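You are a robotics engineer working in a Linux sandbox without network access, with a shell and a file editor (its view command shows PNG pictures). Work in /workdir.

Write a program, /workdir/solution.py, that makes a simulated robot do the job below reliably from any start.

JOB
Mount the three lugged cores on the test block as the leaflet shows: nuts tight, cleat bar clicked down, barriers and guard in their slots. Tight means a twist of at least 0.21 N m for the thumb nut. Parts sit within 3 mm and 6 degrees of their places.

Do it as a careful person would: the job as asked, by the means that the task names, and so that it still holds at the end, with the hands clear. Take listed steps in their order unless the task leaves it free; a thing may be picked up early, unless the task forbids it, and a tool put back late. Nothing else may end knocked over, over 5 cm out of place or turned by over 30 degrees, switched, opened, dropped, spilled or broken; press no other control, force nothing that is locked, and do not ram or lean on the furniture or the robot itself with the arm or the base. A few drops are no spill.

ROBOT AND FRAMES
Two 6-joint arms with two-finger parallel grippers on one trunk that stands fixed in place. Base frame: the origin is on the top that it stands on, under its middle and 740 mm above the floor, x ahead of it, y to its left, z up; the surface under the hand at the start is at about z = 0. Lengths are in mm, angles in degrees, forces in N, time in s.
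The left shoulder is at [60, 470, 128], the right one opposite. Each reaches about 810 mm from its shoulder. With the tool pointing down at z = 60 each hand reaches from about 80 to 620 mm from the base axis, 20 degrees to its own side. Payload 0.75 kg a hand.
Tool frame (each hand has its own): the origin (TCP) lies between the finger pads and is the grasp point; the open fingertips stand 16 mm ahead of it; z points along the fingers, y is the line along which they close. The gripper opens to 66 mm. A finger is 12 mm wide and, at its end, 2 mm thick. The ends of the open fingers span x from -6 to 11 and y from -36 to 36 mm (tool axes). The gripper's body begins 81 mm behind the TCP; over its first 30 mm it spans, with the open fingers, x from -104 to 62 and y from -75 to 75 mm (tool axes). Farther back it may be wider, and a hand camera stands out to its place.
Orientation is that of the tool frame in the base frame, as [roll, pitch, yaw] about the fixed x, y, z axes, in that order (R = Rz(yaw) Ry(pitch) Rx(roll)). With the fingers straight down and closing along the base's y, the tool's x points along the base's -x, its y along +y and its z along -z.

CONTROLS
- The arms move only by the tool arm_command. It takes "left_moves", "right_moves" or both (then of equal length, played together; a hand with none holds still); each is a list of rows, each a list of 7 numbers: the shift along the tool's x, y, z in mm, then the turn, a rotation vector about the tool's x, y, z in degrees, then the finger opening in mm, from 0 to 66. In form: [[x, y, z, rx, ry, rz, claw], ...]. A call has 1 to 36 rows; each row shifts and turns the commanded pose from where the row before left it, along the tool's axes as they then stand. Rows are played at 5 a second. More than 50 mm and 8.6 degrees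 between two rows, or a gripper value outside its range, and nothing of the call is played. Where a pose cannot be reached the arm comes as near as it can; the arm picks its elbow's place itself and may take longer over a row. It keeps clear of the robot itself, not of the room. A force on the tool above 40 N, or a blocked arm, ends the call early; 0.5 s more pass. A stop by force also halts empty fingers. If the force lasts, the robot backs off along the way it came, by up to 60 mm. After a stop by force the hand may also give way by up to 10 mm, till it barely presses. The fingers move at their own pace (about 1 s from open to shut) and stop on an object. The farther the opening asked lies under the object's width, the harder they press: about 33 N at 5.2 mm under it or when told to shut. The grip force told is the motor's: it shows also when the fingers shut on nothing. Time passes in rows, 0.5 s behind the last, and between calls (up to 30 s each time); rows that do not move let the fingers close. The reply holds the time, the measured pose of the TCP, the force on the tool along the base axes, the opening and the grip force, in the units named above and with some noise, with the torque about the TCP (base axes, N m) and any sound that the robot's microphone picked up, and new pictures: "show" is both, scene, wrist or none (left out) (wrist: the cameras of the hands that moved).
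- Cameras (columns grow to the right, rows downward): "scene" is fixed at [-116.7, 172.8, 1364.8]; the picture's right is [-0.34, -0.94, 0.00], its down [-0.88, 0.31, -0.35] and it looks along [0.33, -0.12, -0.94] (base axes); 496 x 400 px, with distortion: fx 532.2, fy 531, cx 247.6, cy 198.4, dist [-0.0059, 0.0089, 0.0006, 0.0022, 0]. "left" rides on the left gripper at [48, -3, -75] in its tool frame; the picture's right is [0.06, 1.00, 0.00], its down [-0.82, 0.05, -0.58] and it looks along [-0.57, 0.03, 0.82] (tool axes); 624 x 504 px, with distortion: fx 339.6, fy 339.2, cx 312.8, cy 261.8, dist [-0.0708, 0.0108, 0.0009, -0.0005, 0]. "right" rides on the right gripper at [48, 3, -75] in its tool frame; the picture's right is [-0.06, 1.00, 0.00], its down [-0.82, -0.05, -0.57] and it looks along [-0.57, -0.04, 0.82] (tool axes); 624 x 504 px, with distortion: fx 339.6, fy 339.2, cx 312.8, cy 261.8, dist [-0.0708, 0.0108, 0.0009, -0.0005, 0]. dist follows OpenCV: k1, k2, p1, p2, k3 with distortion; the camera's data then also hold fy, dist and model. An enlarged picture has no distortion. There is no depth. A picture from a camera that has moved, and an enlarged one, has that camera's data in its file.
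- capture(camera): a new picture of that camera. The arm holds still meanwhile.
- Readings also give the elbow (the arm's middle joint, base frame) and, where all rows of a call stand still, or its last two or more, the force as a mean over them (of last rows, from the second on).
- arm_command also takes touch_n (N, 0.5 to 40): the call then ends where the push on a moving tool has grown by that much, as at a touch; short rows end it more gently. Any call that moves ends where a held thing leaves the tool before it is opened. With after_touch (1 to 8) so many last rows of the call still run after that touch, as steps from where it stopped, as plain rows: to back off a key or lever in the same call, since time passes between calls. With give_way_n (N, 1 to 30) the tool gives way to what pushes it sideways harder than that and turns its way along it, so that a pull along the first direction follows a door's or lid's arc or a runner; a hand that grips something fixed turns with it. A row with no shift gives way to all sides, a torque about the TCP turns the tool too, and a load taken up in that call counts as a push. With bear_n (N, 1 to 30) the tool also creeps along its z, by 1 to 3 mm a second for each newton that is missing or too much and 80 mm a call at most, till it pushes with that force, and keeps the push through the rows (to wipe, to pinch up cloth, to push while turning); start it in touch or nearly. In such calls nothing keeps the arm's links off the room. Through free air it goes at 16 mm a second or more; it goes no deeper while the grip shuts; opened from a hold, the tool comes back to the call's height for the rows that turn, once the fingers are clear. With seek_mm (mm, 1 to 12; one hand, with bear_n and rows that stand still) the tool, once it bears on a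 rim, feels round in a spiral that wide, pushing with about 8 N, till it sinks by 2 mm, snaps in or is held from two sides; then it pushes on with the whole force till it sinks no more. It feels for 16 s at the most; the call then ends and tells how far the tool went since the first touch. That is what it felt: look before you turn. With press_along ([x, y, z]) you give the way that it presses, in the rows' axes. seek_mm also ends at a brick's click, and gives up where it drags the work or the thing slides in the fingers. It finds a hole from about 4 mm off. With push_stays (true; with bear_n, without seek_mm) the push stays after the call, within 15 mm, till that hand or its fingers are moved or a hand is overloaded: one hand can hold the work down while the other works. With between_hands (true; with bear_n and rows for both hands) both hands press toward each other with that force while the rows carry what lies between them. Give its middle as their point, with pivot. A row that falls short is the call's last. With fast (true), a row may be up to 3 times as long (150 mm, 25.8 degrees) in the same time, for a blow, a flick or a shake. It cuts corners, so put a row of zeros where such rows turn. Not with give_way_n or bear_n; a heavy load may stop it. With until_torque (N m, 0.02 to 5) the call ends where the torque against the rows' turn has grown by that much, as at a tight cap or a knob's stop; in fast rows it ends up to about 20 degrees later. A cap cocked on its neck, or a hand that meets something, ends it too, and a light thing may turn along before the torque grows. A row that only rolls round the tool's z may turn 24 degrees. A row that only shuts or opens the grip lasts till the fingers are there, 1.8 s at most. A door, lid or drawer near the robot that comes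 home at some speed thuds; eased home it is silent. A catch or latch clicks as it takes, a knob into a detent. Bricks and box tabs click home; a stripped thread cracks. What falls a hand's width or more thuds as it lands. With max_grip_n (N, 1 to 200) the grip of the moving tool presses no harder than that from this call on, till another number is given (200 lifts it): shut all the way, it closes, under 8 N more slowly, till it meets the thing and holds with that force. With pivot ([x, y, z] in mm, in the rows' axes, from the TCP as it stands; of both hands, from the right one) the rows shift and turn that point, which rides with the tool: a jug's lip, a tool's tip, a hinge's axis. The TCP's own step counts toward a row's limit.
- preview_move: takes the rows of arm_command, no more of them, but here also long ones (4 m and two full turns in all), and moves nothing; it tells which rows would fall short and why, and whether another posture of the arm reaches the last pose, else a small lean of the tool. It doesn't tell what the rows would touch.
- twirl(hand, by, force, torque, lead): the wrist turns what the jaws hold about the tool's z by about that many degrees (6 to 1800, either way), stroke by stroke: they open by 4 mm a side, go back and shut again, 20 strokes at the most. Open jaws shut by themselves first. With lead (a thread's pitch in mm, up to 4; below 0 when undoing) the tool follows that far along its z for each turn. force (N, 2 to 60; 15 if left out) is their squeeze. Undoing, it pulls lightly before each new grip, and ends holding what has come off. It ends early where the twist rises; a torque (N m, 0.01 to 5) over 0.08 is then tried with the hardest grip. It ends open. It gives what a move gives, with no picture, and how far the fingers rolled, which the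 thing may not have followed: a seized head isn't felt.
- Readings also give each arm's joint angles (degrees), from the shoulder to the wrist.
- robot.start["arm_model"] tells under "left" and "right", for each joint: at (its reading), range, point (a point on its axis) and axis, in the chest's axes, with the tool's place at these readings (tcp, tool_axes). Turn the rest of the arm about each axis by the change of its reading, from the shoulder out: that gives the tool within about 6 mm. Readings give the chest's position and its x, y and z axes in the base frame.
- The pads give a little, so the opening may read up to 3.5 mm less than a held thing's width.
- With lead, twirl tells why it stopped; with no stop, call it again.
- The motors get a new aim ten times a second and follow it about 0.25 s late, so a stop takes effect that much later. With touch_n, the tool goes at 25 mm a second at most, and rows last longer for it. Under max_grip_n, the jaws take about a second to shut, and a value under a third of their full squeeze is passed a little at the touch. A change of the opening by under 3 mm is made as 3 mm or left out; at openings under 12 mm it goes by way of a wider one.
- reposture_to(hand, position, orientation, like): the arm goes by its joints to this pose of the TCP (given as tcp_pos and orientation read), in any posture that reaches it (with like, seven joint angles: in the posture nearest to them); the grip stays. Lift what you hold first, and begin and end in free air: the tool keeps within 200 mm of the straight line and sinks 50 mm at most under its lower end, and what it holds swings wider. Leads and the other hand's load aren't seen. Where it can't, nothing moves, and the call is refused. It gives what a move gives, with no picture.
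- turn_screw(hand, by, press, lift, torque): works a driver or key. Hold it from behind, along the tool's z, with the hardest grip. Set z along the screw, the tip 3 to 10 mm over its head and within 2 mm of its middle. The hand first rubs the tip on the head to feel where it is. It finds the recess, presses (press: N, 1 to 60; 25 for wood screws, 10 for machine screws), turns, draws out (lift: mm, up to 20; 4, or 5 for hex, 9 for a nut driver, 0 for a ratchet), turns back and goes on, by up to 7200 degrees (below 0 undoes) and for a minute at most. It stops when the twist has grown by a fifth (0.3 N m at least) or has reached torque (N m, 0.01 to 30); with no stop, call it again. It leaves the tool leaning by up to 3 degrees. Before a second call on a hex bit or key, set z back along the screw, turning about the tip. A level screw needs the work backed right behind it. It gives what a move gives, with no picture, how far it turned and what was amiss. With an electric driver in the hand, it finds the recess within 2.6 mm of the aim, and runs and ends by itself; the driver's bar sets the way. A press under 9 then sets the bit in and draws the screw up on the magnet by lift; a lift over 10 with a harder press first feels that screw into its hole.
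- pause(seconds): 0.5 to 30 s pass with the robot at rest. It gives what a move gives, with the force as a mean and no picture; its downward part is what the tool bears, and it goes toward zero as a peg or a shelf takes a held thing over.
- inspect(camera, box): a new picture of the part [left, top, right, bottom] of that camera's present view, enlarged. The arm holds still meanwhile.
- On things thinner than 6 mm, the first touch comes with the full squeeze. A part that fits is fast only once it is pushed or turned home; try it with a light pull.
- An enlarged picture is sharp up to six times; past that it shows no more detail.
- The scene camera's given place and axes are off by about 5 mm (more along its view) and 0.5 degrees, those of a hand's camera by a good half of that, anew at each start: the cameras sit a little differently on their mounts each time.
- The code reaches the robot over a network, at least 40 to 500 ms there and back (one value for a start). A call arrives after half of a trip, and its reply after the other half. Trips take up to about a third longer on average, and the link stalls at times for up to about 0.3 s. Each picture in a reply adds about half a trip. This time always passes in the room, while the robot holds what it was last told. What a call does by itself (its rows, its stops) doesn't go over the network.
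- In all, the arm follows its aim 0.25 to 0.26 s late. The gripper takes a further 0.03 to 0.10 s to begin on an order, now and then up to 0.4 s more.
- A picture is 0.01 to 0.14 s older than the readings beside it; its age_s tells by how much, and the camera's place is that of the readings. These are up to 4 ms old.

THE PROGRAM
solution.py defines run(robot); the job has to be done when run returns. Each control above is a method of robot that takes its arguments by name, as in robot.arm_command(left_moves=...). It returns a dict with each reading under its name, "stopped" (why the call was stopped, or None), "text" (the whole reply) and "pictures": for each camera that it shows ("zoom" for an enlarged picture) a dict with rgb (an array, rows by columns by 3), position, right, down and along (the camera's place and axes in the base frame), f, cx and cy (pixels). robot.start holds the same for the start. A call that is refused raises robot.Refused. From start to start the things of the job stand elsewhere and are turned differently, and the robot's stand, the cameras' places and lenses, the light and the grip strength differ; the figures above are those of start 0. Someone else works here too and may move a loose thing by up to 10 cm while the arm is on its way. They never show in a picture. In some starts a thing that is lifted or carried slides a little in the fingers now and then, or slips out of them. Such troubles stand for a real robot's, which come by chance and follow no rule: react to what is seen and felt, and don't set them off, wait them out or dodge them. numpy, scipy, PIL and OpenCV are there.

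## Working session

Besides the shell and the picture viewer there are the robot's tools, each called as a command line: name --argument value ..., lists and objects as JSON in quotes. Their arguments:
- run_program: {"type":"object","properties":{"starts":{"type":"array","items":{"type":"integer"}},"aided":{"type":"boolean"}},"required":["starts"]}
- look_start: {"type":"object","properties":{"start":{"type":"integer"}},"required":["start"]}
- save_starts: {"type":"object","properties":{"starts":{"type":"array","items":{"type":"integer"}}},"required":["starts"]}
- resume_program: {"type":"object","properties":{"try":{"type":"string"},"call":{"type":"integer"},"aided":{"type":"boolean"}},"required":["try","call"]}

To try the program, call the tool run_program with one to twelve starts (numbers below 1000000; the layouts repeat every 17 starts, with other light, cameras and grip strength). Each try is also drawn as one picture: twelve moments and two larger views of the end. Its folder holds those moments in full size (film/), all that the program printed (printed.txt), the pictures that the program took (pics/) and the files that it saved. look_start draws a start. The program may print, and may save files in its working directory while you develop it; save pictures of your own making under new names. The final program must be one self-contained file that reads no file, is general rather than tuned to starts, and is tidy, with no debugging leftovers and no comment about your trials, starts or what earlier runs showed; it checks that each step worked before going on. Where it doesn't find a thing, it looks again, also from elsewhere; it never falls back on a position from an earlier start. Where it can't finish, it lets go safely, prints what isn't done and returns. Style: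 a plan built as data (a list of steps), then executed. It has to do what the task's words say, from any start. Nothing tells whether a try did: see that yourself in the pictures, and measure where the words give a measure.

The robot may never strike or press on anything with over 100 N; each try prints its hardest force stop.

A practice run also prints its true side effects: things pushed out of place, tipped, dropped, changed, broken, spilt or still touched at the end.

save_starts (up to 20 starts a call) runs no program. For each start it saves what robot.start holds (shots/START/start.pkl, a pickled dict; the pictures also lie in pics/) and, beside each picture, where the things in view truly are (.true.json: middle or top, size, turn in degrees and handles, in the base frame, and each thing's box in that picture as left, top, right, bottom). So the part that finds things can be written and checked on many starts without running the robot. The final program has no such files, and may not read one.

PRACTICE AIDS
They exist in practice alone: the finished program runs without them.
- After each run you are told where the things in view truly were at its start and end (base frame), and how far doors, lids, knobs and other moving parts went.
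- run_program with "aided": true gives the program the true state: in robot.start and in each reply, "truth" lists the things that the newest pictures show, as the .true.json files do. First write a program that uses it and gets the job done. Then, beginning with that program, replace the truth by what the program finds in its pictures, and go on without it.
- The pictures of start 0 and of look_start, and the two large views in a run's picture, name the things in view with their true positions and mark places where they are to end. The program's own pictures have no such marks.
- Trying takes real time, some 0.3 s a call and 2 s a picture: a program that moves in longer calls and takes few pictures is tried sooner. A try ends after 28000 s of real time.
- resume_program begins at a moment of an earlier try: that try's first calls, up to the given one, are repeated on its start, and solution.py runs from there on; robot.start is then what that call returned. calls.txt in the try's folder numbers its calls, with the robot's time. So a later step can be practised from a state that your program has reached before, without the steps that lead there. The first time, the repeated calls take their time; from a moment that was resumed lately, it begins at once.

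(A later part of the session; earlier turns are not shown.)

View /workdir/v/a.png

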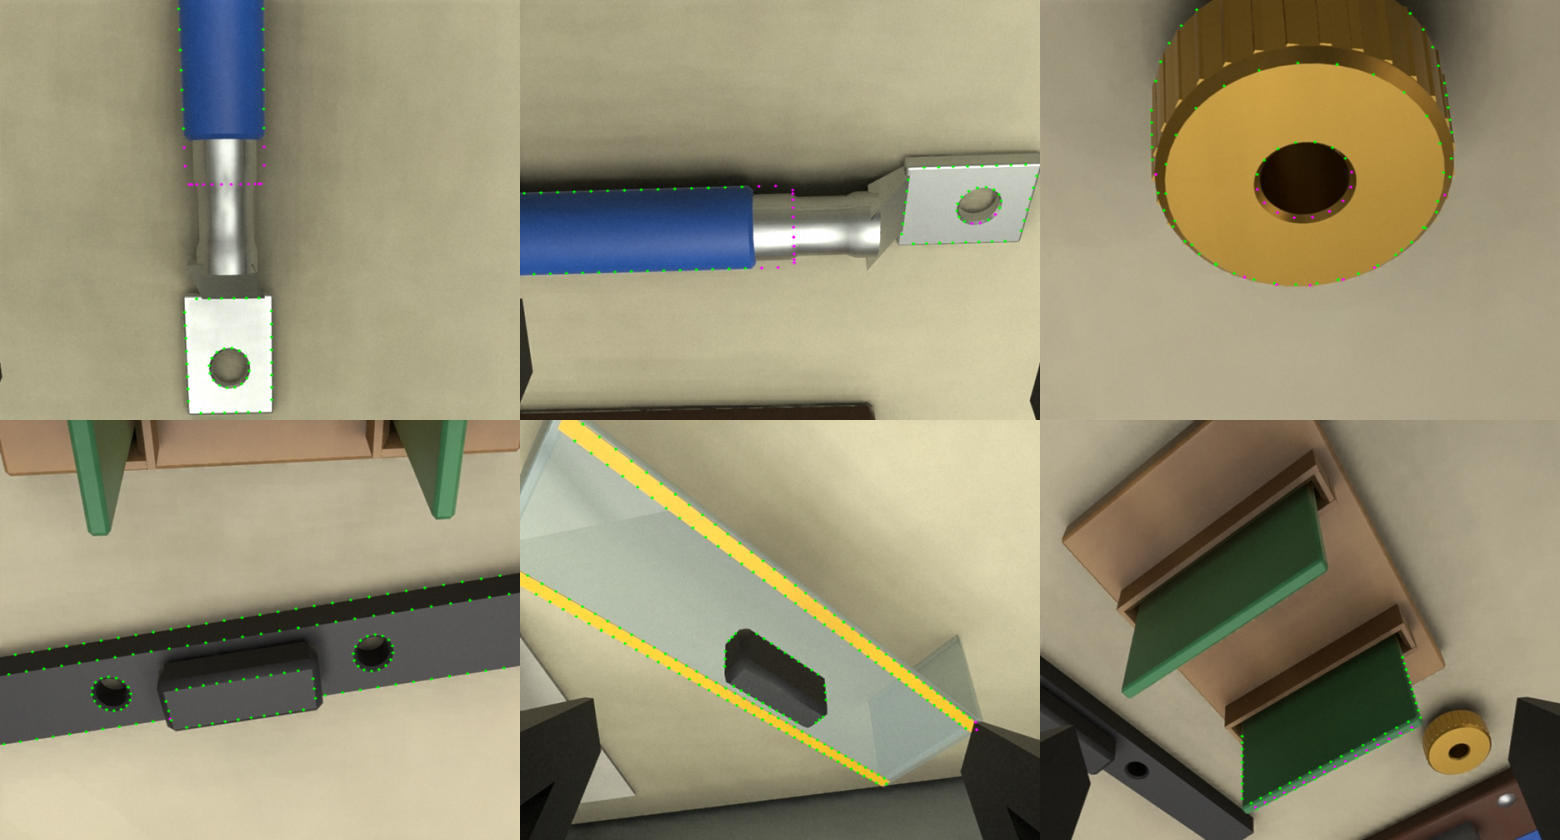

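```bash
cd /workdir && ls && ls src dev runs && cat src/a_geometry.py
```

```text
dev
pics
runs
shots
solution.py
src
start0
v
dev:
Ts.pkl
__pycache__
an1.py
an2.py
an3.py
ba.py
ba1.py
ba2.py
ba3.py
base.py
blk.py
blocks.pkl
blocks.py
cal19.pkl
cal2.pkl
cal2.py
cal4.pkl
core.py
draw.py
edge.py
fing.pkl
g.pkl
kin.py
log5.pkl
parts.pkl
parts2.pkl
vis.py

runs:
002_start3
003_start1
004_start1
005_start1
006_start19
006_start2
006_start4
007_start19
008_start19
009_start2

src:
a_geometry.py
b_vision.py
"""Mounts three lugged cores on the test block, as the leaflet shows.

The block is found from above and then serves as the target on which both arms and their cameras
are calibrated. Parts are found by colour and located by fitting edge models to the pictures.
PLAN lists the leaflet's steps; each is fetched, fitted and checked before the next one begins.
Lengths are in mm, angles in degrees, and poses are 4 x 4 matrices.
"""
import itertools
from dataclasses import dataclass, field

import cv2
import numpy as np
from scipy.optimize import least_squares
from scipy.spatial.transform import Rotation

# ------------------------------------------------------------------------------------- geometry

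X, Y, Z = np.eye(3)
NONE = np.zeros(3)


def unit(v):
    v = np.asarray(v, float)
    return v / np.maximum(np.linalg.norm(v, axis=-1, keepdims=True), 1e-9)


def shift(x=0.0, y=0.0, z=0.0):
    pose = np.eye(4)
    pose[:3, 3] = x, y, z
    return pose


def turn(axis, degrees):
    """Rotation about the x, y or z axis (0, 1, 2)."""
    i, j = (axis + 1) % 3, (axis + 2) % 3
    c, s = np.cos(np.radians(degrees)), np.sin(np.radians(degrees))
    pose = np.eye(4)
    pose[i, i], pose[i, j], pose[j, i], pose[j, j] = c, -s, s, c
    return pose


def level(x, y, z, yaw):
    return shift(x, y, z) @ turn(2, yaw)


def inverse(pose):
    out = np.eye(4)
    out[:3, :3] = pose[:3, :3].T
    out[:3, 3] = -pose[:3, :3].T @ pose[:3, 3]
    return out


def apply(pose, points):
    return np.asarray(points, float) @ pose[:3, :3].T + pose[:3, 3]


def to_pose(twist):
    """Pose from a shift and a rotation vector."""
    pose = shift(*twist[:3])
    pose[:3, :3] = cv2.Rodrigues(np.radians(np.asarray(twist[3:], float)))[0]
    return pose


def to_twist(pose):
    return np.r_[pose[:3, 3], Rotation.from_matrix(pose[:3, :3]).as_rotvec(degrees=True)]


def between(a, b):
    """Shift and turn from pose a to pose b, along a's axes."""
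    return to_twist(inverse(a) @ b)


def gap(a, b):
    """Distance and angle between two poses."""
    twist = between(a, b)
    return np.linalg.norm(twist[:3]), np.linalg.norm(twist[3:])


def yaw_of(pose):
    return np.degrees(np.arctan2(pose[1, 0] - pose[0, 1], pose[0, 0] + pose[1, 1]))


def tilt_of(pose):
    return np.degrees(np.arccos(np.clip(pose[2, 2], -1, 1)))


def wrap(degrees, period=360.0):
    return (degrees + period / 2) % period - period / 2


def sureness(mm, degrees):
    """Information matrix of a pose that is known to within so many mm and degrees."""
    return np.diag(1 / np.r_[np.broadcast_to(mm, 3), np.broadcast_to(degrees, 3)] ** 2)


# ----------------------------------------------------------------------------------- kinematics

UPPER_ARM = np.array([59.55, 0.0, 300.0])
FOREARM = 300.0
HAND_LENGTH = 199.8
JOINT_RANGE = np.array([[-170, -100, 22, -120, 8, -170], [170, 66, 165, 120, 123, 170]], float)


def arm_frames(shoulder, joints):
    """Frames at the shoulder (two), elbow, wrist (two) and TCP; joint i turns frame i."""
    waist = shift(*shoulder) @ turn(2, joints[0])
    upper = waist @ turn(1, joints[1])
    elbow = upper @ shift(*UPPER_ARM) @ turn(1, joints[2])
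    roll = elbow @ shift(z=FOREARM) @ turn(2, joints[3])
    wrist = roll @ turn(1, joints[4])
    return waist, upper, elbow, roll, wrist, wrist @ turn(2, joints[5]) @ shift(z=HAND_LENGTH)


def arm_jacobian(frames, point):
    """Shift of a point of the tool, and the tool's turn, for one degree of each joint."""
    axes = np.array([frame[:3, k] for frame, k in zip(frames, (2, 1, 1, 2, 1, 2))])
    levers = point - np.array([frame[:3, 3] for frame in frames])
    return np.c_[np.cross(axes, levers) * np.pi / 180, axes].T


def arm_joints(shoulder, pose):
    """Joint angles, elbow up, that bring the TCP to the pose; None if it is too far away."""
    wrist = pose[:3, 3] - HAND_LENGTH * pose[:3, 2] - shoulder
    upper, bend = np.linalg.norm(UPPER_ARM), np.arctan2(UPPER_ARM[0], UPPER_ARM[2])
    cosine = (wrist @ wrist - upper ** 2 - FOREARM ** 2) / (2 * upper * FOREARM)
    if abs(cosine) > 1:
        return None
    elbow = np.arccos(cosine)
    lean = (np.arctan2(np.hypot(*wrist[:2]), wrist[2])
            - np.arctan2(FOREARM * np.sin(elbow), upper + FOREARM * cosine))
    arm = np.degrees([np.arctan2(wrist[1], wrist[0]), lean - bend, elbow + bend])
    rest = (turn(2, arm[0]) @ turn(1, arm[1] + arm[2])).T @ pose
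    return np.r_[arm, np.degrees([np.arctan2(rest[1, 2], rest[0, 2]),
                                  np.arccos(np.clip(rest[2, 2], -1, 1)),
                                  np.arctan2(rest[2, 1], -rest[2, 0])])]
```

```bash
cd /workdir && cat src/b_vision.py && cat dev/core.py dev/draw.py
```

```text
# ------------------------------------------------------------------------------------- pictures

class Picture:
    """A picture with its lens and the camera's pose in the base frame."""

    def __init__(self, data):
        self.image = np.asarray(data["rgb"], np.float32)
        self.height, self.width = self.image.shape[:2]
        self.focal = np.array([data["f"], data.get("fy", data["f"])], float)
        self.centre = np.array([data["cx"], data["cy"]], float)
        self.distortion = np.asarray(data.get("dist", np.zeros(5)), float)
        left, _, right = np.linalg.svd(np.array([data["right"], data["down"], data["along"]]).T)
        self.pose = shift(*data["position"])
        self.pose[:3, :3] = left @ right
        self.hidden = np.zeros((self.height, self.width), np.uint8)

    def project(self, points):
        """Pixels of points given in the camera's frame."""
        depth = np.maximum(points[..., 2], 1.0)
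        x, y = np.clip(points[..., 0] / depth, -1.6, 1.6), np.clip(points[..., 1] / depth, -1.6, 1.6)
        k1, k2, p1, p2, k3 = self.distortion
        r2 = x * x + y * y
        scale = 1 + r2 * (k1 + r2 * (k2 + r2 * k3))
        bent = np.stack([x * scale + 2 * p1 * x * y + p2 * (r2 + 2 * x * x),
                         y * scale + p1 * (r2 + 2 * y * y) + 2 * p2 * x * y], -1)
        return bent * self.focal + self.centre

    def pixels(self, points):
        """Pixels of points given in the base frame."""
        return self.project(apply(inverse(self.pose), points))

    def shows(self, pixels, margin=3):
        u, v = np.round(pixels[..., 0]).astype(int), np.round(pixels[..., 1]).astype(int)
        inside = (u >= margin) & (u < self.width - margin) & (v >= margin) & (v < self.height - margin)
        return inside & (self.hidden[v.clip(0, self.height - 1), u.clip(0, self.width - 1)] == 0)

    def colours(self, pixels):
        grid = pixels.astype(np.float32)
        return cv2.remap(self.image, grid[..., 0], grid[..., 1], cv2.INTER_LINEAR,
                         borderMode=cv2.BORDER_REPLICATE)

    def hide(self, points):
        """Marks the outline of a convex body (points in the camera's frame) as hiding the view."""
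        points = points[points[:, 2] > 5]
        if len(points) > 2:
            hull = cv2.convexHull(np.round(self.project(points)).astype(np.int32))
            cv2.fillConvexPoly(self.hidden, hull, 1)


# ---------------------------------------------------------------------------------- edge models

BRIGHT, DARK, EITHER = np.ones(3), -np.ones(3), NONE


class Shape:
    """Points along the visible edges of a rigid thing, and boxes that fill it, in its own frame.

    Each point has a tangent, an outward direction, the colour step expected from outside to
    inside, and the normals of the two faces that meet there. An outline point counts where just
    one of these faces is seen, any other point where both are. A point with a radius stands for
    the outline of a tube round it.
    """

    def __init__(self):
        self.table = np.zeros((0, 20))
        self.boxes = np.zeros((0, 2, 3))

    def add(self, points, tangent, out, step, faces, outline=False, radius=0.0):
        columns = [np.broadcast_to(v, points.shape) for v in (points, tangent, out, unit(step), *faces)]
        extra = np.broadcast_to([float(outline), radius], (len(points), 2))
        self.table = np.vstack([self.table, np.hstack(columns + [extra])])

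    def line(self, a, b, count, out, step, faces=(Z, Z), outline=False, radius=0.0):
        a, b = np.array(a, float), np.array(b, float)
        points = a + (b - a) * np.linspace(0, 1, count + 2)[1:-1, None]
        self.add(points, unit(b - a), out, step, faces, outline, radius)

    def rectangle(self, centre, half, counts, step, outline=False):
        for along, across in ((0, 1), (1, 0)):
            for sign in (-1, 1):
                out, reach = sign * np.eye(3)[across], half[along] * np.eye(3)[along]
                middle = np.array(centre) + half[across] * out
                self.line(middle - reach, middle + reach, counts[along], out, step,
                          (Z, out if outline else Z), outline)

    def ring(self, centre, radius, count, step, axis=Z, outline=False, rim=False):
        """A circle on a face; as an outline or a rim it is the edge of a cylinder's end."""
        first = unit(np.cross(axis, (0.3, 0.5, 0.8)))
        angles = np.linspace(0, 2 * np.pi, count, endpoint=False)[:, None]
        radial = np.cos(angles) * first + np.sin(angles) * np.cross(axis, first)
        out = radial + axis if outline else radial
        self.add(np.array(centre) + radius * radial, np.cross(axis, radial), out, step,
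                 (axis, radial if outline or rim else axis), outline)

    def tube(self, a, b, radius, count, step):
        self.line(a, b, count, NONE, step, (NONE, NONE), radius=radius)
        self.line(b, a, count, NONE, step, (NONE, NONE), radius=radius)

    def slab(self, low, high, counts, step, chamfer=0.0):
        """The outline of a box with chamfered edges, with so many points along x, y and z."""
        middle, half, axes = np.add(low, high) / 2, np.subtract(high, low) / 2, np.eye(3)
        for along, first, second in itertools.permutations(range(3)):
            for a, b in itertools.product((-1, 1), repeat=2):
                face, other = a * axes[first], b * axes[second]
                centre = middle + half[first] * face + (half[second] - chamfer) * other
                reach = (half[along] - chamfer) * axes[along]
                self.line(centre - reach, centre + reach, counts[along], face + other, step,
                          (face, unit(face + other)), True)
        self.fill(np.add(low, chamfer), np.subtract(high, chamfer))

    def fill(self, low, high):
        self.boxes = np.concatenate([self.boxes, [[low, high]]])

    def edges(self, eye):
        """Edge points, their outward directions and which of them face an eye."""
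        points, tangent, out, _, first, second = np.split(self.table[:, :18], 6, axis=1)
        outline, radius = self.table[:, 18] > 0, self.table[:, 19:]
        ray = points - eye
        across = ray - tangent * np.sum(ray * tangent, 1, keepdims=True)
        sine = np.minimum(radius / np.linalg.norm(across, axis=1, keepdims=True), 0.9)
        side = unit(np.cross(tangent, ray)) * np.sqrt(1 - sine ** 2) - unit(across) * sine
        a, b = -np.sum(unit(ray) * first, 1), -np.sum(unit(ray) * second, 1)
        facing = np.where(outline, a * b < 0, np.minimum(a, b) > 0.12) | (radius[:, 0] > 0)
        return points + radius * side, np.where(radius > 0, side, out), facing

    def covers(self, eye, points, grow):
        """Which points lie behind this thing, as seen from an eye."""
        ray = eye - points
        length = np.linalg.norm(ray, axis=1)
        ray = unit(ray) + 1e-9
        a = (self.boxes[:, None, 0] - grow - points) / ray
        b = (self.boxes[:, None, 1] + grow - points) / ray
        enter, leave = np.minimum(a, b).max(2), np.maximum(a, b).min(2)
        return ((leave > np.maximum(enter, 1.5)) & (enter < length)).any(0)


@dataclass
class Fit:
    """A pose fitted to pictures: how many edge points were in view, and how many were met."""
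    pose: np.ndarray
    seen: int = 0
    met: int = 0
    information: np.ndarray = None

    @property
    def share(self):
        return self.met / max(self.seen, 1)


def edges_in_view(shape, pose, picture, others=()):
    """Rows, points, pixels and pixel normals of the shape's edge points that a picture shows."""
    to_camera = inverse(picture.pose) @ pose
    eye = inverse(to_camera)[:3, 3]
    points, out, facing = shape.edges(eye)
    rows = np.flatnonzero(facing)
    seen = apply(to_camera, points[rows])
    rows = rows[(seen[:, 2] > 15) & picture.shows(picture.project(seen))]
    rows = rows[~shape.covers(eye, points[rows], -0.3)]
    for other, place in others:
        there = inverse(place)
        rows = rows[~other.covers(apply(there, picture.pose[:3, 3]), apply(there @ pose, points[rows]), 1.0)]
    points = points[rows]
    pixels, ahead, outside = (picture.project(apply(to_camera, points + 0.1 * d))
                              for d in (NONE, shape.table[rows, 3:6], out[rows]))
    normals = unit(ahead - pixels)[:, ::-1] * (1, -1)
    normals *= np.where(np.sum(normals * (outside - pixels), 1) < 0, -1, 1)[:, None]
    return rows, points, pixels, normals


def nearest_steps(picture, pixels, normals, steps, reach):
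    """Offset along each normal to the likeliest colour step of the expected kind, and its strength."""
    offsets = np.arange(-reach - 1.5, reach + 1.6, 0.5)
    line = pixels[:, None] + offsets[:, None] * normals[:, None]
    aside = (normals[:, ::-1] * (1, -1))[:, None]
    profile = sum(picture.colours(line + k * aside) for k in (-1, 0, 1)) / 3
    change, offsets = profile[:, :-4] - profile[:, 4:], offsets[2:-2]
    height = np.where(steps.any(1)[:, None], np.sum(change * steps[:, None], 2), np.linalg.norm(change, axis=2))
    strength = height / (np.linalg.norm(profile[:, :-4] + profile[:, 4:], axis=2) / 2 + 60)
    peak = np.zeros(height.shape, bool)
    peak[:, 1:-1] = (height[:, 1:-1] >= height[:, :-2]) & (height[:, 1:-1] > height[:, 2:])
    merit = np.sqrt(np.where(peak & (strength > 0.04), strength, 0)) * np.exp(-0.5 * (offsets / reach) ** 2)
    i, j = np.arange(len(pixels)), merit.argmax(1).clip(1, len(offsets) - 2)
    before, top, after = height[i, j - 1], height[i, j], height[i, j + 1]
    fine = np.clip(0.5 * (before - after) / np.minimum(before - 2 * top + after, -1e-6), -1, 1)
    return offsets[j] + 0.5 * fine, np.where(merit[i, j] > 0, strength[i, j], 0)


def edge_jacobian(picture, to_camera, points, normals):
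    """Pixels along the normals for each mm and degree that the thing moves along its own axes."""
    seen = apply(to_camera, points)
    pixels = picture.project(seen)
    slope = np.stack([np.sum((picture.project(seen + 0.01 * axis) - pixels) * normals, 1) / 0.01
                      for axis in to_camera[:3, :3].T], 1)
    return pixels, np.c_[slope, np.cross(points, slope) * np.pi / 180]


def fit_shape(shape, pictures, guess, prior, reaches=(8, 5, 3, 2), others=(), start=None):
    """Moves a shape from a guess, which is as sure as the prior, onto the edges in the pictures."""
    pose = guess if start is None else start
    for reach in reaches:
        matches = []
        for picture in pictures:
            rows, points, pixels, normals = edges_in_view(shape, pose, picture, others)
            if len(rows):
                offsets, strength = nearest_steps(picture, pixels, normals, shape.table[rows, 9:12], reach)
                matches.append((picture, points, pixels + offsets[:, None] * normals, normals, strength))
        if not matches:
            return Fit(pose)
        strength = np.concatenate([match[4] for match in matches])
        for limit in np.geomspace(1.5 * reach, max(reach / 2.5, 1.1), 3):
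            errors, slopes = [], []
            for picture, points, targets, normals, _ in matches:
                pixels, slope = edge_jacobian(picture, inverse(picture.pose) @ pose, points, normals)
                errors.append(np.sum((targets - pixels) * normals, 1))
                slopes.append(slope)
            errors, slopes = np.concatenate(errors), np.concatenate(slopes)
            weights = (np.minimum(strength / 0.12, 1) * np.maximum(1 - (errors / limit) ** 2, 0) ** 2
                       / max(0.8, limit / 2.5) ** 2)
            information = slopes.T @ (slopes * weights[:, None])
            pull = slopes.T @ (weights * errors) - prior @ between(guess, pose)
            pose = pose @ to_pose(np.linalg.solve(information + prior, pull))
    return Fit(pose, len(errors), int(np.sum((strength > 0) & (abs(errors) < 1.1))), information)


import glob,pickle,json
for _f in ('a_geometry','b_vision'): exec(compile(open(f'/workdir/src/{_f}.py').read(),f'/workdir/src/{_f}.py','exec'))
np.set_printoptions(precision=2,suppress=True,linewidth=170)
exec(open('/workdir/dev/draw.py').read())
def draw(pic,items,s=1,others=(),crop=None,gain=1):
    im=np.clip(pic.image[:,:,::-1]*gain,0,255); im[pic.hidden>0]+=(40,0,0)
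    im=cv2.resize(np.clip(im,0,255).astype(np.uint8),None,fx=s,fy=s,interpolation=cv2.INTER_CUBIC if s>=1 else cv2.INTER_AREA)
    for shape,pose in items:
        rows,P,uv,n=edges_in_view(shape,pose,pic,others)
        if not len(rows): continue
        off,q=nearest_steps(pic,uv,n,shape.table[rows,9:12],3)
        for u,o,k in zip(uv,off,q): cv2.circle(im,tuple(np.round(((u+.5)*s-.5)*16).astype(int)),18,(0,255,0) if k>0 and abs(o)<1.1*max(1,pic.focal[0]/600) else (255,0,255),-1,cv2.LINE_AA,4)
    return im
def sheet(ims,n,size,name='a'):
    ims=[cv2.resize(i,size,interpolation=cv2.INTER_AREA) for i in ims]
    while len(ims)%n: ims.append(ims[0]*0)
    cv2.imwrite(f'/workdir/v/{name}.png',np.vstack([np.hstack(ims[i:i+n]) for i in range(0,len(ims),n)]))
```

```bash
cd /workdir && cat dev/ba3.py && cat dev/base.py && cat dev/cal2.py && cat dev/an2.py && cat dev/blk.py
```

```text
from core import *
RED,YELLOW,BLUE,BRASS,GREEN=(2,-1,-1),(1,.8,-1.8),(-1,-.4,1.4),(1,.2,-1.3),(-1,.5,-.2)
def core(g):
    globals().update(g); s=Shape(); c=BLUE
    s.tube((0,y0,cz),(0,y1,cz),r,24,c); s.ring((0,y0,cz),re,24,c,-Y,True); s.ring((0,y1,cz),re,24,c,Y,True); s.ring((0,y1,cz),re,24,c,Y,rim=True)
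    s.rectangle((0,(p0+p1)/2,pz),(pw,(p1-p0)/2),(6,8),EITHER); s.ring((0,hy,pz),hr,16,DARK); return s
def nut(g):
    globals().update(g); s=Shape()
    s.ring((0,0,z1),r1,40,BRASS,outline=True); s.ring((0,0,z0),r1,40,BRASS,-Z,True); s.tube((0,0,z0),(0,0,z1),r2,5,BRASS); s.ring((0,0,z3),r3,16,DARK); s.ring((0,0,z4),r4,24,BRIGHT); return s
def bar(g):
    globals().update(g); s=Shape()
    s.slab((-bx,-by,b0),(bx,by,bz),(40,4,0),DARK); s.rectangle((0,0,hz),(hx,hy),(10,3),BRIGHT)
    s.fill((-20,-6,5),(20,6,23))
    for k in (-1,1): s.ring((k*ox,0,bz),orr,16,DARK)
    for k in (-1,1): s.line((-bx,k*by,bz),(bx,k*by,bz),40,k*Y,BRIGHT,(Z,k*Y))
    return s
def guard(g):
    globals().update(g); s=Shape()
    for k in (-1,1): s.rectangle((0,k*sy,sz),(sx,sw),(40,1),YELLOW)
    s.slab((-hx,-hy,h0),(hx,hy,hz),(10,3,3),DARK,hc); return s
def barrier(g):
    globals().update(g); s=Shape(); s.slab((-tx,-ty,16),(tx,ty,tz),(0,16,10),GREEN,tc); s.table=s.table[s.table[:,2]>18]; s.rectangle((0,0,tz),(fx,fy),(0,16),BRIGHT); return s
def bundle(build,g,fixed,pics,pose,reaches=(8,6,5,4,3,2,2),others=()):
    g=dict(g); free=[k for k in g if k not in fixed]; nf=len(free); cams=[p[0].pose.copy() for p in pics]; D6=[np.eye(4) for p in pics]
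    for reach in reaches:
        sh=build(g); ds=[build({**g,k:g[k]+.01}) for k in free]; obs=[]
        for i,ps in enumerate(pics):
            for p in ps:
                T=pose@D6[i]; rows,P,uv,n=edges_in_view(sh,T,p,others)
                if len(rows)<3: continue
                z=max(1,p.focal[0]/450); off,q=nearest_steps(p,uv,n,sh.table[rows,9:12],int(reach*z)); eye=(inverse(T)@p.pose)[:3,3]
                obs.append((i,p,P,uv+off[:,None]*n,n,np.minimum(q/.12,1),np.stack([(d.edges(eye)[0][rows]-P)/.01 for d in ds],-1),z))
        dg=np.zeros(nf)
        for k in np.geomspace(reach*1.5,max(reach/2,1.),4):
            N=nf+3+6*len(pics); H=np.zeros((N,N)); b=np.zeros(N); res=[]
            for i,p,P,tg,n,w0,D,z in obs:
                uv,J=edge_jacobian(p,inverse(p.pose)@pose@D6[i],P+D@dg,n); r=np.sum((tg-uv)*n,1); w=w0*np.maximum(1-(r/k/z)**2,0)**2/z**2*2
                J=np.c_[np.einsum('ni,nik->nk',J[:,:3],D),J[:,[0,1,5]],J]; ii=np.r_[np.arange(nf+3),nf+3+6*i+np.arange(6)]
                H[np.ix_(ii,ii)]+=J.T@(J*w[:,None]); b[ii]+=J.T@(w*r); res+=list(r[w>0]/z)
            for i in range(len(pics)):
                j=nf+3+6*i+np.arange(6); I=sureness(.3,.1); H[np.ix_(j,j)]+=I; b[j]-=I@to_twist(D6[i])
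            H[np.arange(nf+3),np.arange(nf+3)]+=1; x=np.linalg.solve(H,b); dg+=x[:nf]; pose=pose@level(x[nf],x[nf+1],0,x[nf+2])
            for i in range(len(pics)): D6[i]=D6[i]@to_pose(x[nf+3+6*i:][:6])
        for k,d in zip(free,dg): g[k]+=d
    sd=np.sqrt(np.diag(np.linalg.inv(H))); print(build.__name__,to_twist(pose),'rms %.2f'%np.std(res),' '.join(f'{k}={g[k]:.2f}({s:.2f})' for k,s in zip(free,sd)))
    print('   view shifts',np.round([np.linalg.norm(d[:3,3]) for d in D6],1))
    return [(ps[-1],build(g),pose@d) for ps,d in zip(pics,D6)]
if __name__=='__main__':
    F=pickle.load(open('parts2.pkl','rb'))
    def pics(t):
        out=[]
        for a,b in zip(F[::2],F[1::2]):
            if a['tag']==t:
                ps=[Picture(a['pic']),Picture(b['pic'])]
                for p in ps: p.pose=a['cam']
                ps[0].hidden[190:,:200]=1; ps[0].hidden[190:,420:]=1; out.append(ps)
        return out
    R=[]
    R+=[bundle(core,dict(y0=-75,y1=20,cz=9,r=9,re=8.7,p0=45,p1=75,pz=4,pw=11,hy=63,hr=5),['y0'],pics('core'),level(375,256,0,-90))[k] for k in (0,2)]
    R+=[bundle(nut,dict(z1=17,r1=14.2,z0=6,r2=14.3,z3=17.5,r3=4.3,z4=18,r4=13),[],pics('nut'),level(230,-318,0,0))[k] for k in (1,)]
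    R+=[bundle(bar,dict(bx=105,by=11,b0=0,bz=10,hz=24,hx=21,hy=6.5,ox=37.5,orr=5.5),[],pics('bar'),level(444,-233,0,94))[k] for k in (1,)]
    R+=[bundle(guard,dict(sy=32,sz=78,sx=114.5,sw=3,hx=22,hy=8,h0=77,hz=94,hc=2),[],pics('guard'),level(588,395,0,-141))[k] for k in (1,)]
    R+=[bundle(barrier,dict(tx=2,ty=35,tz=60,tc=.8,fx=1.2,fy=34),[],pics('holder'),level(346,-190,12,-92))[k] for k in (2,)]
    sheet([draw(p,[(s,T)]) for p,s,T in R],3,(520,420))
import numpy as np, cv2, pickle
from scipy.spatial.transform import Rotation as Rot
def pose(r,side):
    T=np.eye(4); T[:3,:3]=Rot.from_euler('xyz',r[side+'_orientation'],degrees=True).as_matrix(); T[:3,3]=r[side+'_tcp_pos']; return T
def down(x,y,z,yaw=0,pitch=0,roll=0):
    T=np.eye(4); T[:3,:3]=(Rot.from_euler('z',yaw,degrees=True)*Rot.from_euler('y',180-pitch,degrees=True)*Rot.from_euler('x',roll,degrees=True)).as_matrix(); T[:3,3]=x,y,z; return T
class Arm:
    def __init__(s,robot,side):
        s.robot=robot; s.side=side; s.r=robot.start; s.claw=66; s.log=[]
        s.cmd=pose(s.r,side)
    def rows(s,T,step=40,ang=7):
        A=s.cmd; rv=Rot.from_matrix(A[:3,:3].T@T[:3,:3]).as_rotvec(degrees=True); d=T[:3,3]-A[:3,3]
        n=int(max(1,np.ceil(np.linalg.norm(d)/step),np.ceil(np.linalg.norm(rv)/ang)))
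        R=A[:3,:3]; out=[]
        for i in range(n):
            out.append([*map(float,R.T@d/n),*map(float,rv/n),s.claw]); R=R@Rot.from_rotvec(rv/n,degrees=True).as_matrix()
        s.cmd=T.copy(); return out
    def go(s,T,hold=1,show='none',step=40,ang=7,**kw):
        rows=s.rows(T,step,ang)+[[0,0,0,0,0,0,s.claw]]*hold
        while rows:
            s.r=s.robot.arm_command(**{s.side+'_moves':rows[:36]},show=show if len(rows)<=36 else 'none',**kw); rows=rows[36:]
        return s.r
    def T(s): return pose(s.r,s.side)
    def err(s):
        T=s.T(); return np.r_[T[:3,3]-s.cmd[:3,3],Rot.from_matrix(T[:3,:3]@s.cmd[:3,:3].T).as_rotvec(degrees=True)]
    def snap(s,tag=''):
        r=s.robot.capture(camera=s.side); s.log.append(dict(tag=tag,side=s.side,cmd=s.cmd.copy(),T=s.T(),q=s.r[s.side+'_joint angles'],pic=r['pictures'][s.side],w=s.r[s.side+'_grip_width'],truth=r.get('truth'))); return r
    def zoom(s,box,tag=''):
        r=s.robot.inspect(camera=s.side,box=box); s.log.append(dict(tag=tag,side=s.side,cmd=s.cmd.copy(),T=s.T(),q=s.r[s.side+'_joint angles'],pic=r['pictures']['zoom'],w=s.r[s.side+'_grip_width'],truth=r.get('truth'))); return r
class Rec:
    def __init__(s,robot): s._r=robot; s.start=robot.start; s.Refused=robot.Refused; s.calls=[]; s.note=None
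    def __getattr__(s,k):
        def f(**kw):
            r=getattr(s._r,k)(**kw); s.calls.append((k,kw,{a:b for a,b in r.items() if a!='pictures'},s.note)); return r
        return f
from an2 import *
B,out=pickle.load(open('cal2.pkl','rb')); O=[o for o in out if o['a']>.8*o['b']]
A=[joints(o) for o in O]; X0={o['side']:inv(o['T'])@o['cam'] for o in O}; d=np.array([1,1,1,.01745,.01745,.01745])
def un(x): return flat(x[0],x[1],0,x[2]),{s:(x[3+12*i:9+12*i],X0[s]@se3(d*x[9+12*i:15+12*i])) for i,s in enumerate(SH)}
def res(x,raw=False):
    Bb,c=un(x); r=np.array([vec(inv(fk(a+c[o['side']][0],o['side']))@Bb@inv(o['Tb'])@inv(c[o['side']][1])) for o,a in zip(O,A)])
    return r if raw else np.r_[(r/[.3,.3,.3,.1,.1,.1]).ravel(),x[3:]/np.tile([3,3,3,3,3,3,3,3,3,.3,.3,.3],2)]
x=least_squares(res,np.r_[329,50,-90,np.zeros(24)],loss='soft_l1').x; print(res(x,True).std(0),x[:3],x[3:].reshape(4,6),sep='\n')
Bb,c=un(x); C,F=pickle.load(open('parts.pkl','rb'))
for f in F: f['cam']=fk(joints(f)+c[f['side']][0],f['side'])@c[f['side']][1]
pickle.dump(F,open('parts2.pkl','wb')); print({s:vec(c[s][1]) for s in c})
from kin import *; from edge import logse
from scipy.optimize import least_squares
def joints(o):
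    s=o['side']; a=canon(o['q'],s)
    T,P,A=chain(a,s); J=np.c_[np.cross(A,T[:3,3]-P)*np.pi/180,A].T
    e=np.r_[o['T'][:3,3]-T[:3,3],Rot.from_matrix(o['T'][:3,:3]@T[:3,:3].T).as_rotvec(degrees=True)]
    w=np.r_[[1/.12]*3,[1/.05]*3]
    return a+np.linalg.lstsq(np.r_[J*w[:,None],np.eye(6)/.04],np.r_[e*w,np.zeros(6)],rcond=None)[0]
def grav(a,s):
    T,P,A=chain(a,s); ms=[(.8,(P[1]+P[2])/2,1),(.65,(P[2]+P[3])/2,2),(.9,P[3]+T[:3,2]*80,4),(.1,T[:3,3]+T[:3,:3]@[48,0,-85],5)]
    return np.array([sum(np.cross(c-P[j],[0,0,-9.8*m])@A[j] for m,c,k in ms if k>=j) for j in range(6)])/1000
if __name__=='__main__':
  for st in (2,4,19):
    B,out=pickle.load(open(f'cal{st}.pkl','rb'))
    for s in ('left','right'):
        O=[o for o in out if o['side']==s and o['a']>.8*o['b']]
        A=[joints(o) for o in O]; Gq=[grav(a,s) for a in A]; Xs=np.array([vec(inv(o['T'])@o['cam']) for o in O]); X0=inv(O[0]['T'])@O[0]['cam']
        E=np.array([vec(inv(o['T'])@B@inv(o['Tb'])@inv(X0)) for o in O]); print(st,s,'raw',E.mean(0),E.std(0))
        for name,ng in (('off',0),('grav',1)):
            def res(x,raw=False):
                Bb=B@se3(x[:6]*[1,1,1,.017,.017,.017]); Xc=X0@se3(x[6:12]*[1,1,1,.017,.017,.017]); r=[]
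                for o,a,g in zip(O,A,Gq):
                    T=fk(a+x[12:18]+ng*x[18:24]*g,s); v=vec(inv(T)@Bb@inv(o['Tb'])@inv(Xc)); r.append(v)
                r=np.array(r)
                return r if raw else np.r_[(r/[.3,.3,.3,.1,.1,.1]).ravel(),x/np.r_[10,10,5,.01,.01,2,3,3,3,.5,.5,.5,[3]*6,[2]*6]]
            x=least_squares(res,np.zeros(24),loss='soft_l1').x; print('  ',name,res(x,True).std(0),'B',x[:6],'X',x[6:12],'\n     off',x[12:18],'g',x[18:24])
from edge import *
import ba1
from ba1 import fingers
G=dict(ba1.G0); G.update(zt=12.55,px=130,py=94.95,pz=9.7,ch=14.15,sy=45,sw=6.3,sl=39.2,sz=26,iw=4.1,il=37.15,ty=45,dr=11.8,dz=31.7,tr=2.85,tz=45.5,ay=-60,ah=9.1,az=50.35,ny=-60,nx=37.5,nr=2.5,nz=61.2,a1=12.1,a2=62.9,a3=87.1,a4=102.7)
BLOCK=ba1.block(G)
def grads(p,s):
    im=cv2.GaussianBlur(image(p),(0,0),s); l=im.mean(2,keepdims=True)+30
    return np.concatenate([cv2.Sobel(im,-1,1,0)/l,cv2.Sobel(im,-1,0,1)/l],2)*s/8
def coarse(shape,p,T,rng=48,rots=np.arange(-6,6.1,2),step=3):
    Gd=grads(p,2.5); H,W=Gd.shape[:2]; best=(-1,None)
    idx,P,uv,n=sample(shape,p,T); k=slice(None,None,2); P=P[k]; F=-np.c_[n[k,:1]*shape.c[idx[k]],n[k,1:]*shape.c[idx[k]]].astype(np.float32)
    a=np.arange(-rng,rng+1,step)/340; rv=np.array([(x,y,z) for x in a for y in a for z in np.radians(rots)]); R=Rot.from_rotvec(rv).as_matrix()
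    u=proj(p,np.einsum('kij,nj->kni',R,app(T,P))); u=np.round(u).astype(int)
    v=np.clip(np.einsum('knc,nc->kn',Gd[np.clip(u[...,1],0,H-1),np.clip(u[...,0],0,W-1)],F),-.15,.15).sum(1)
    return se3(np.r_[0,0,0,rv[v.argmax()]])@T
```

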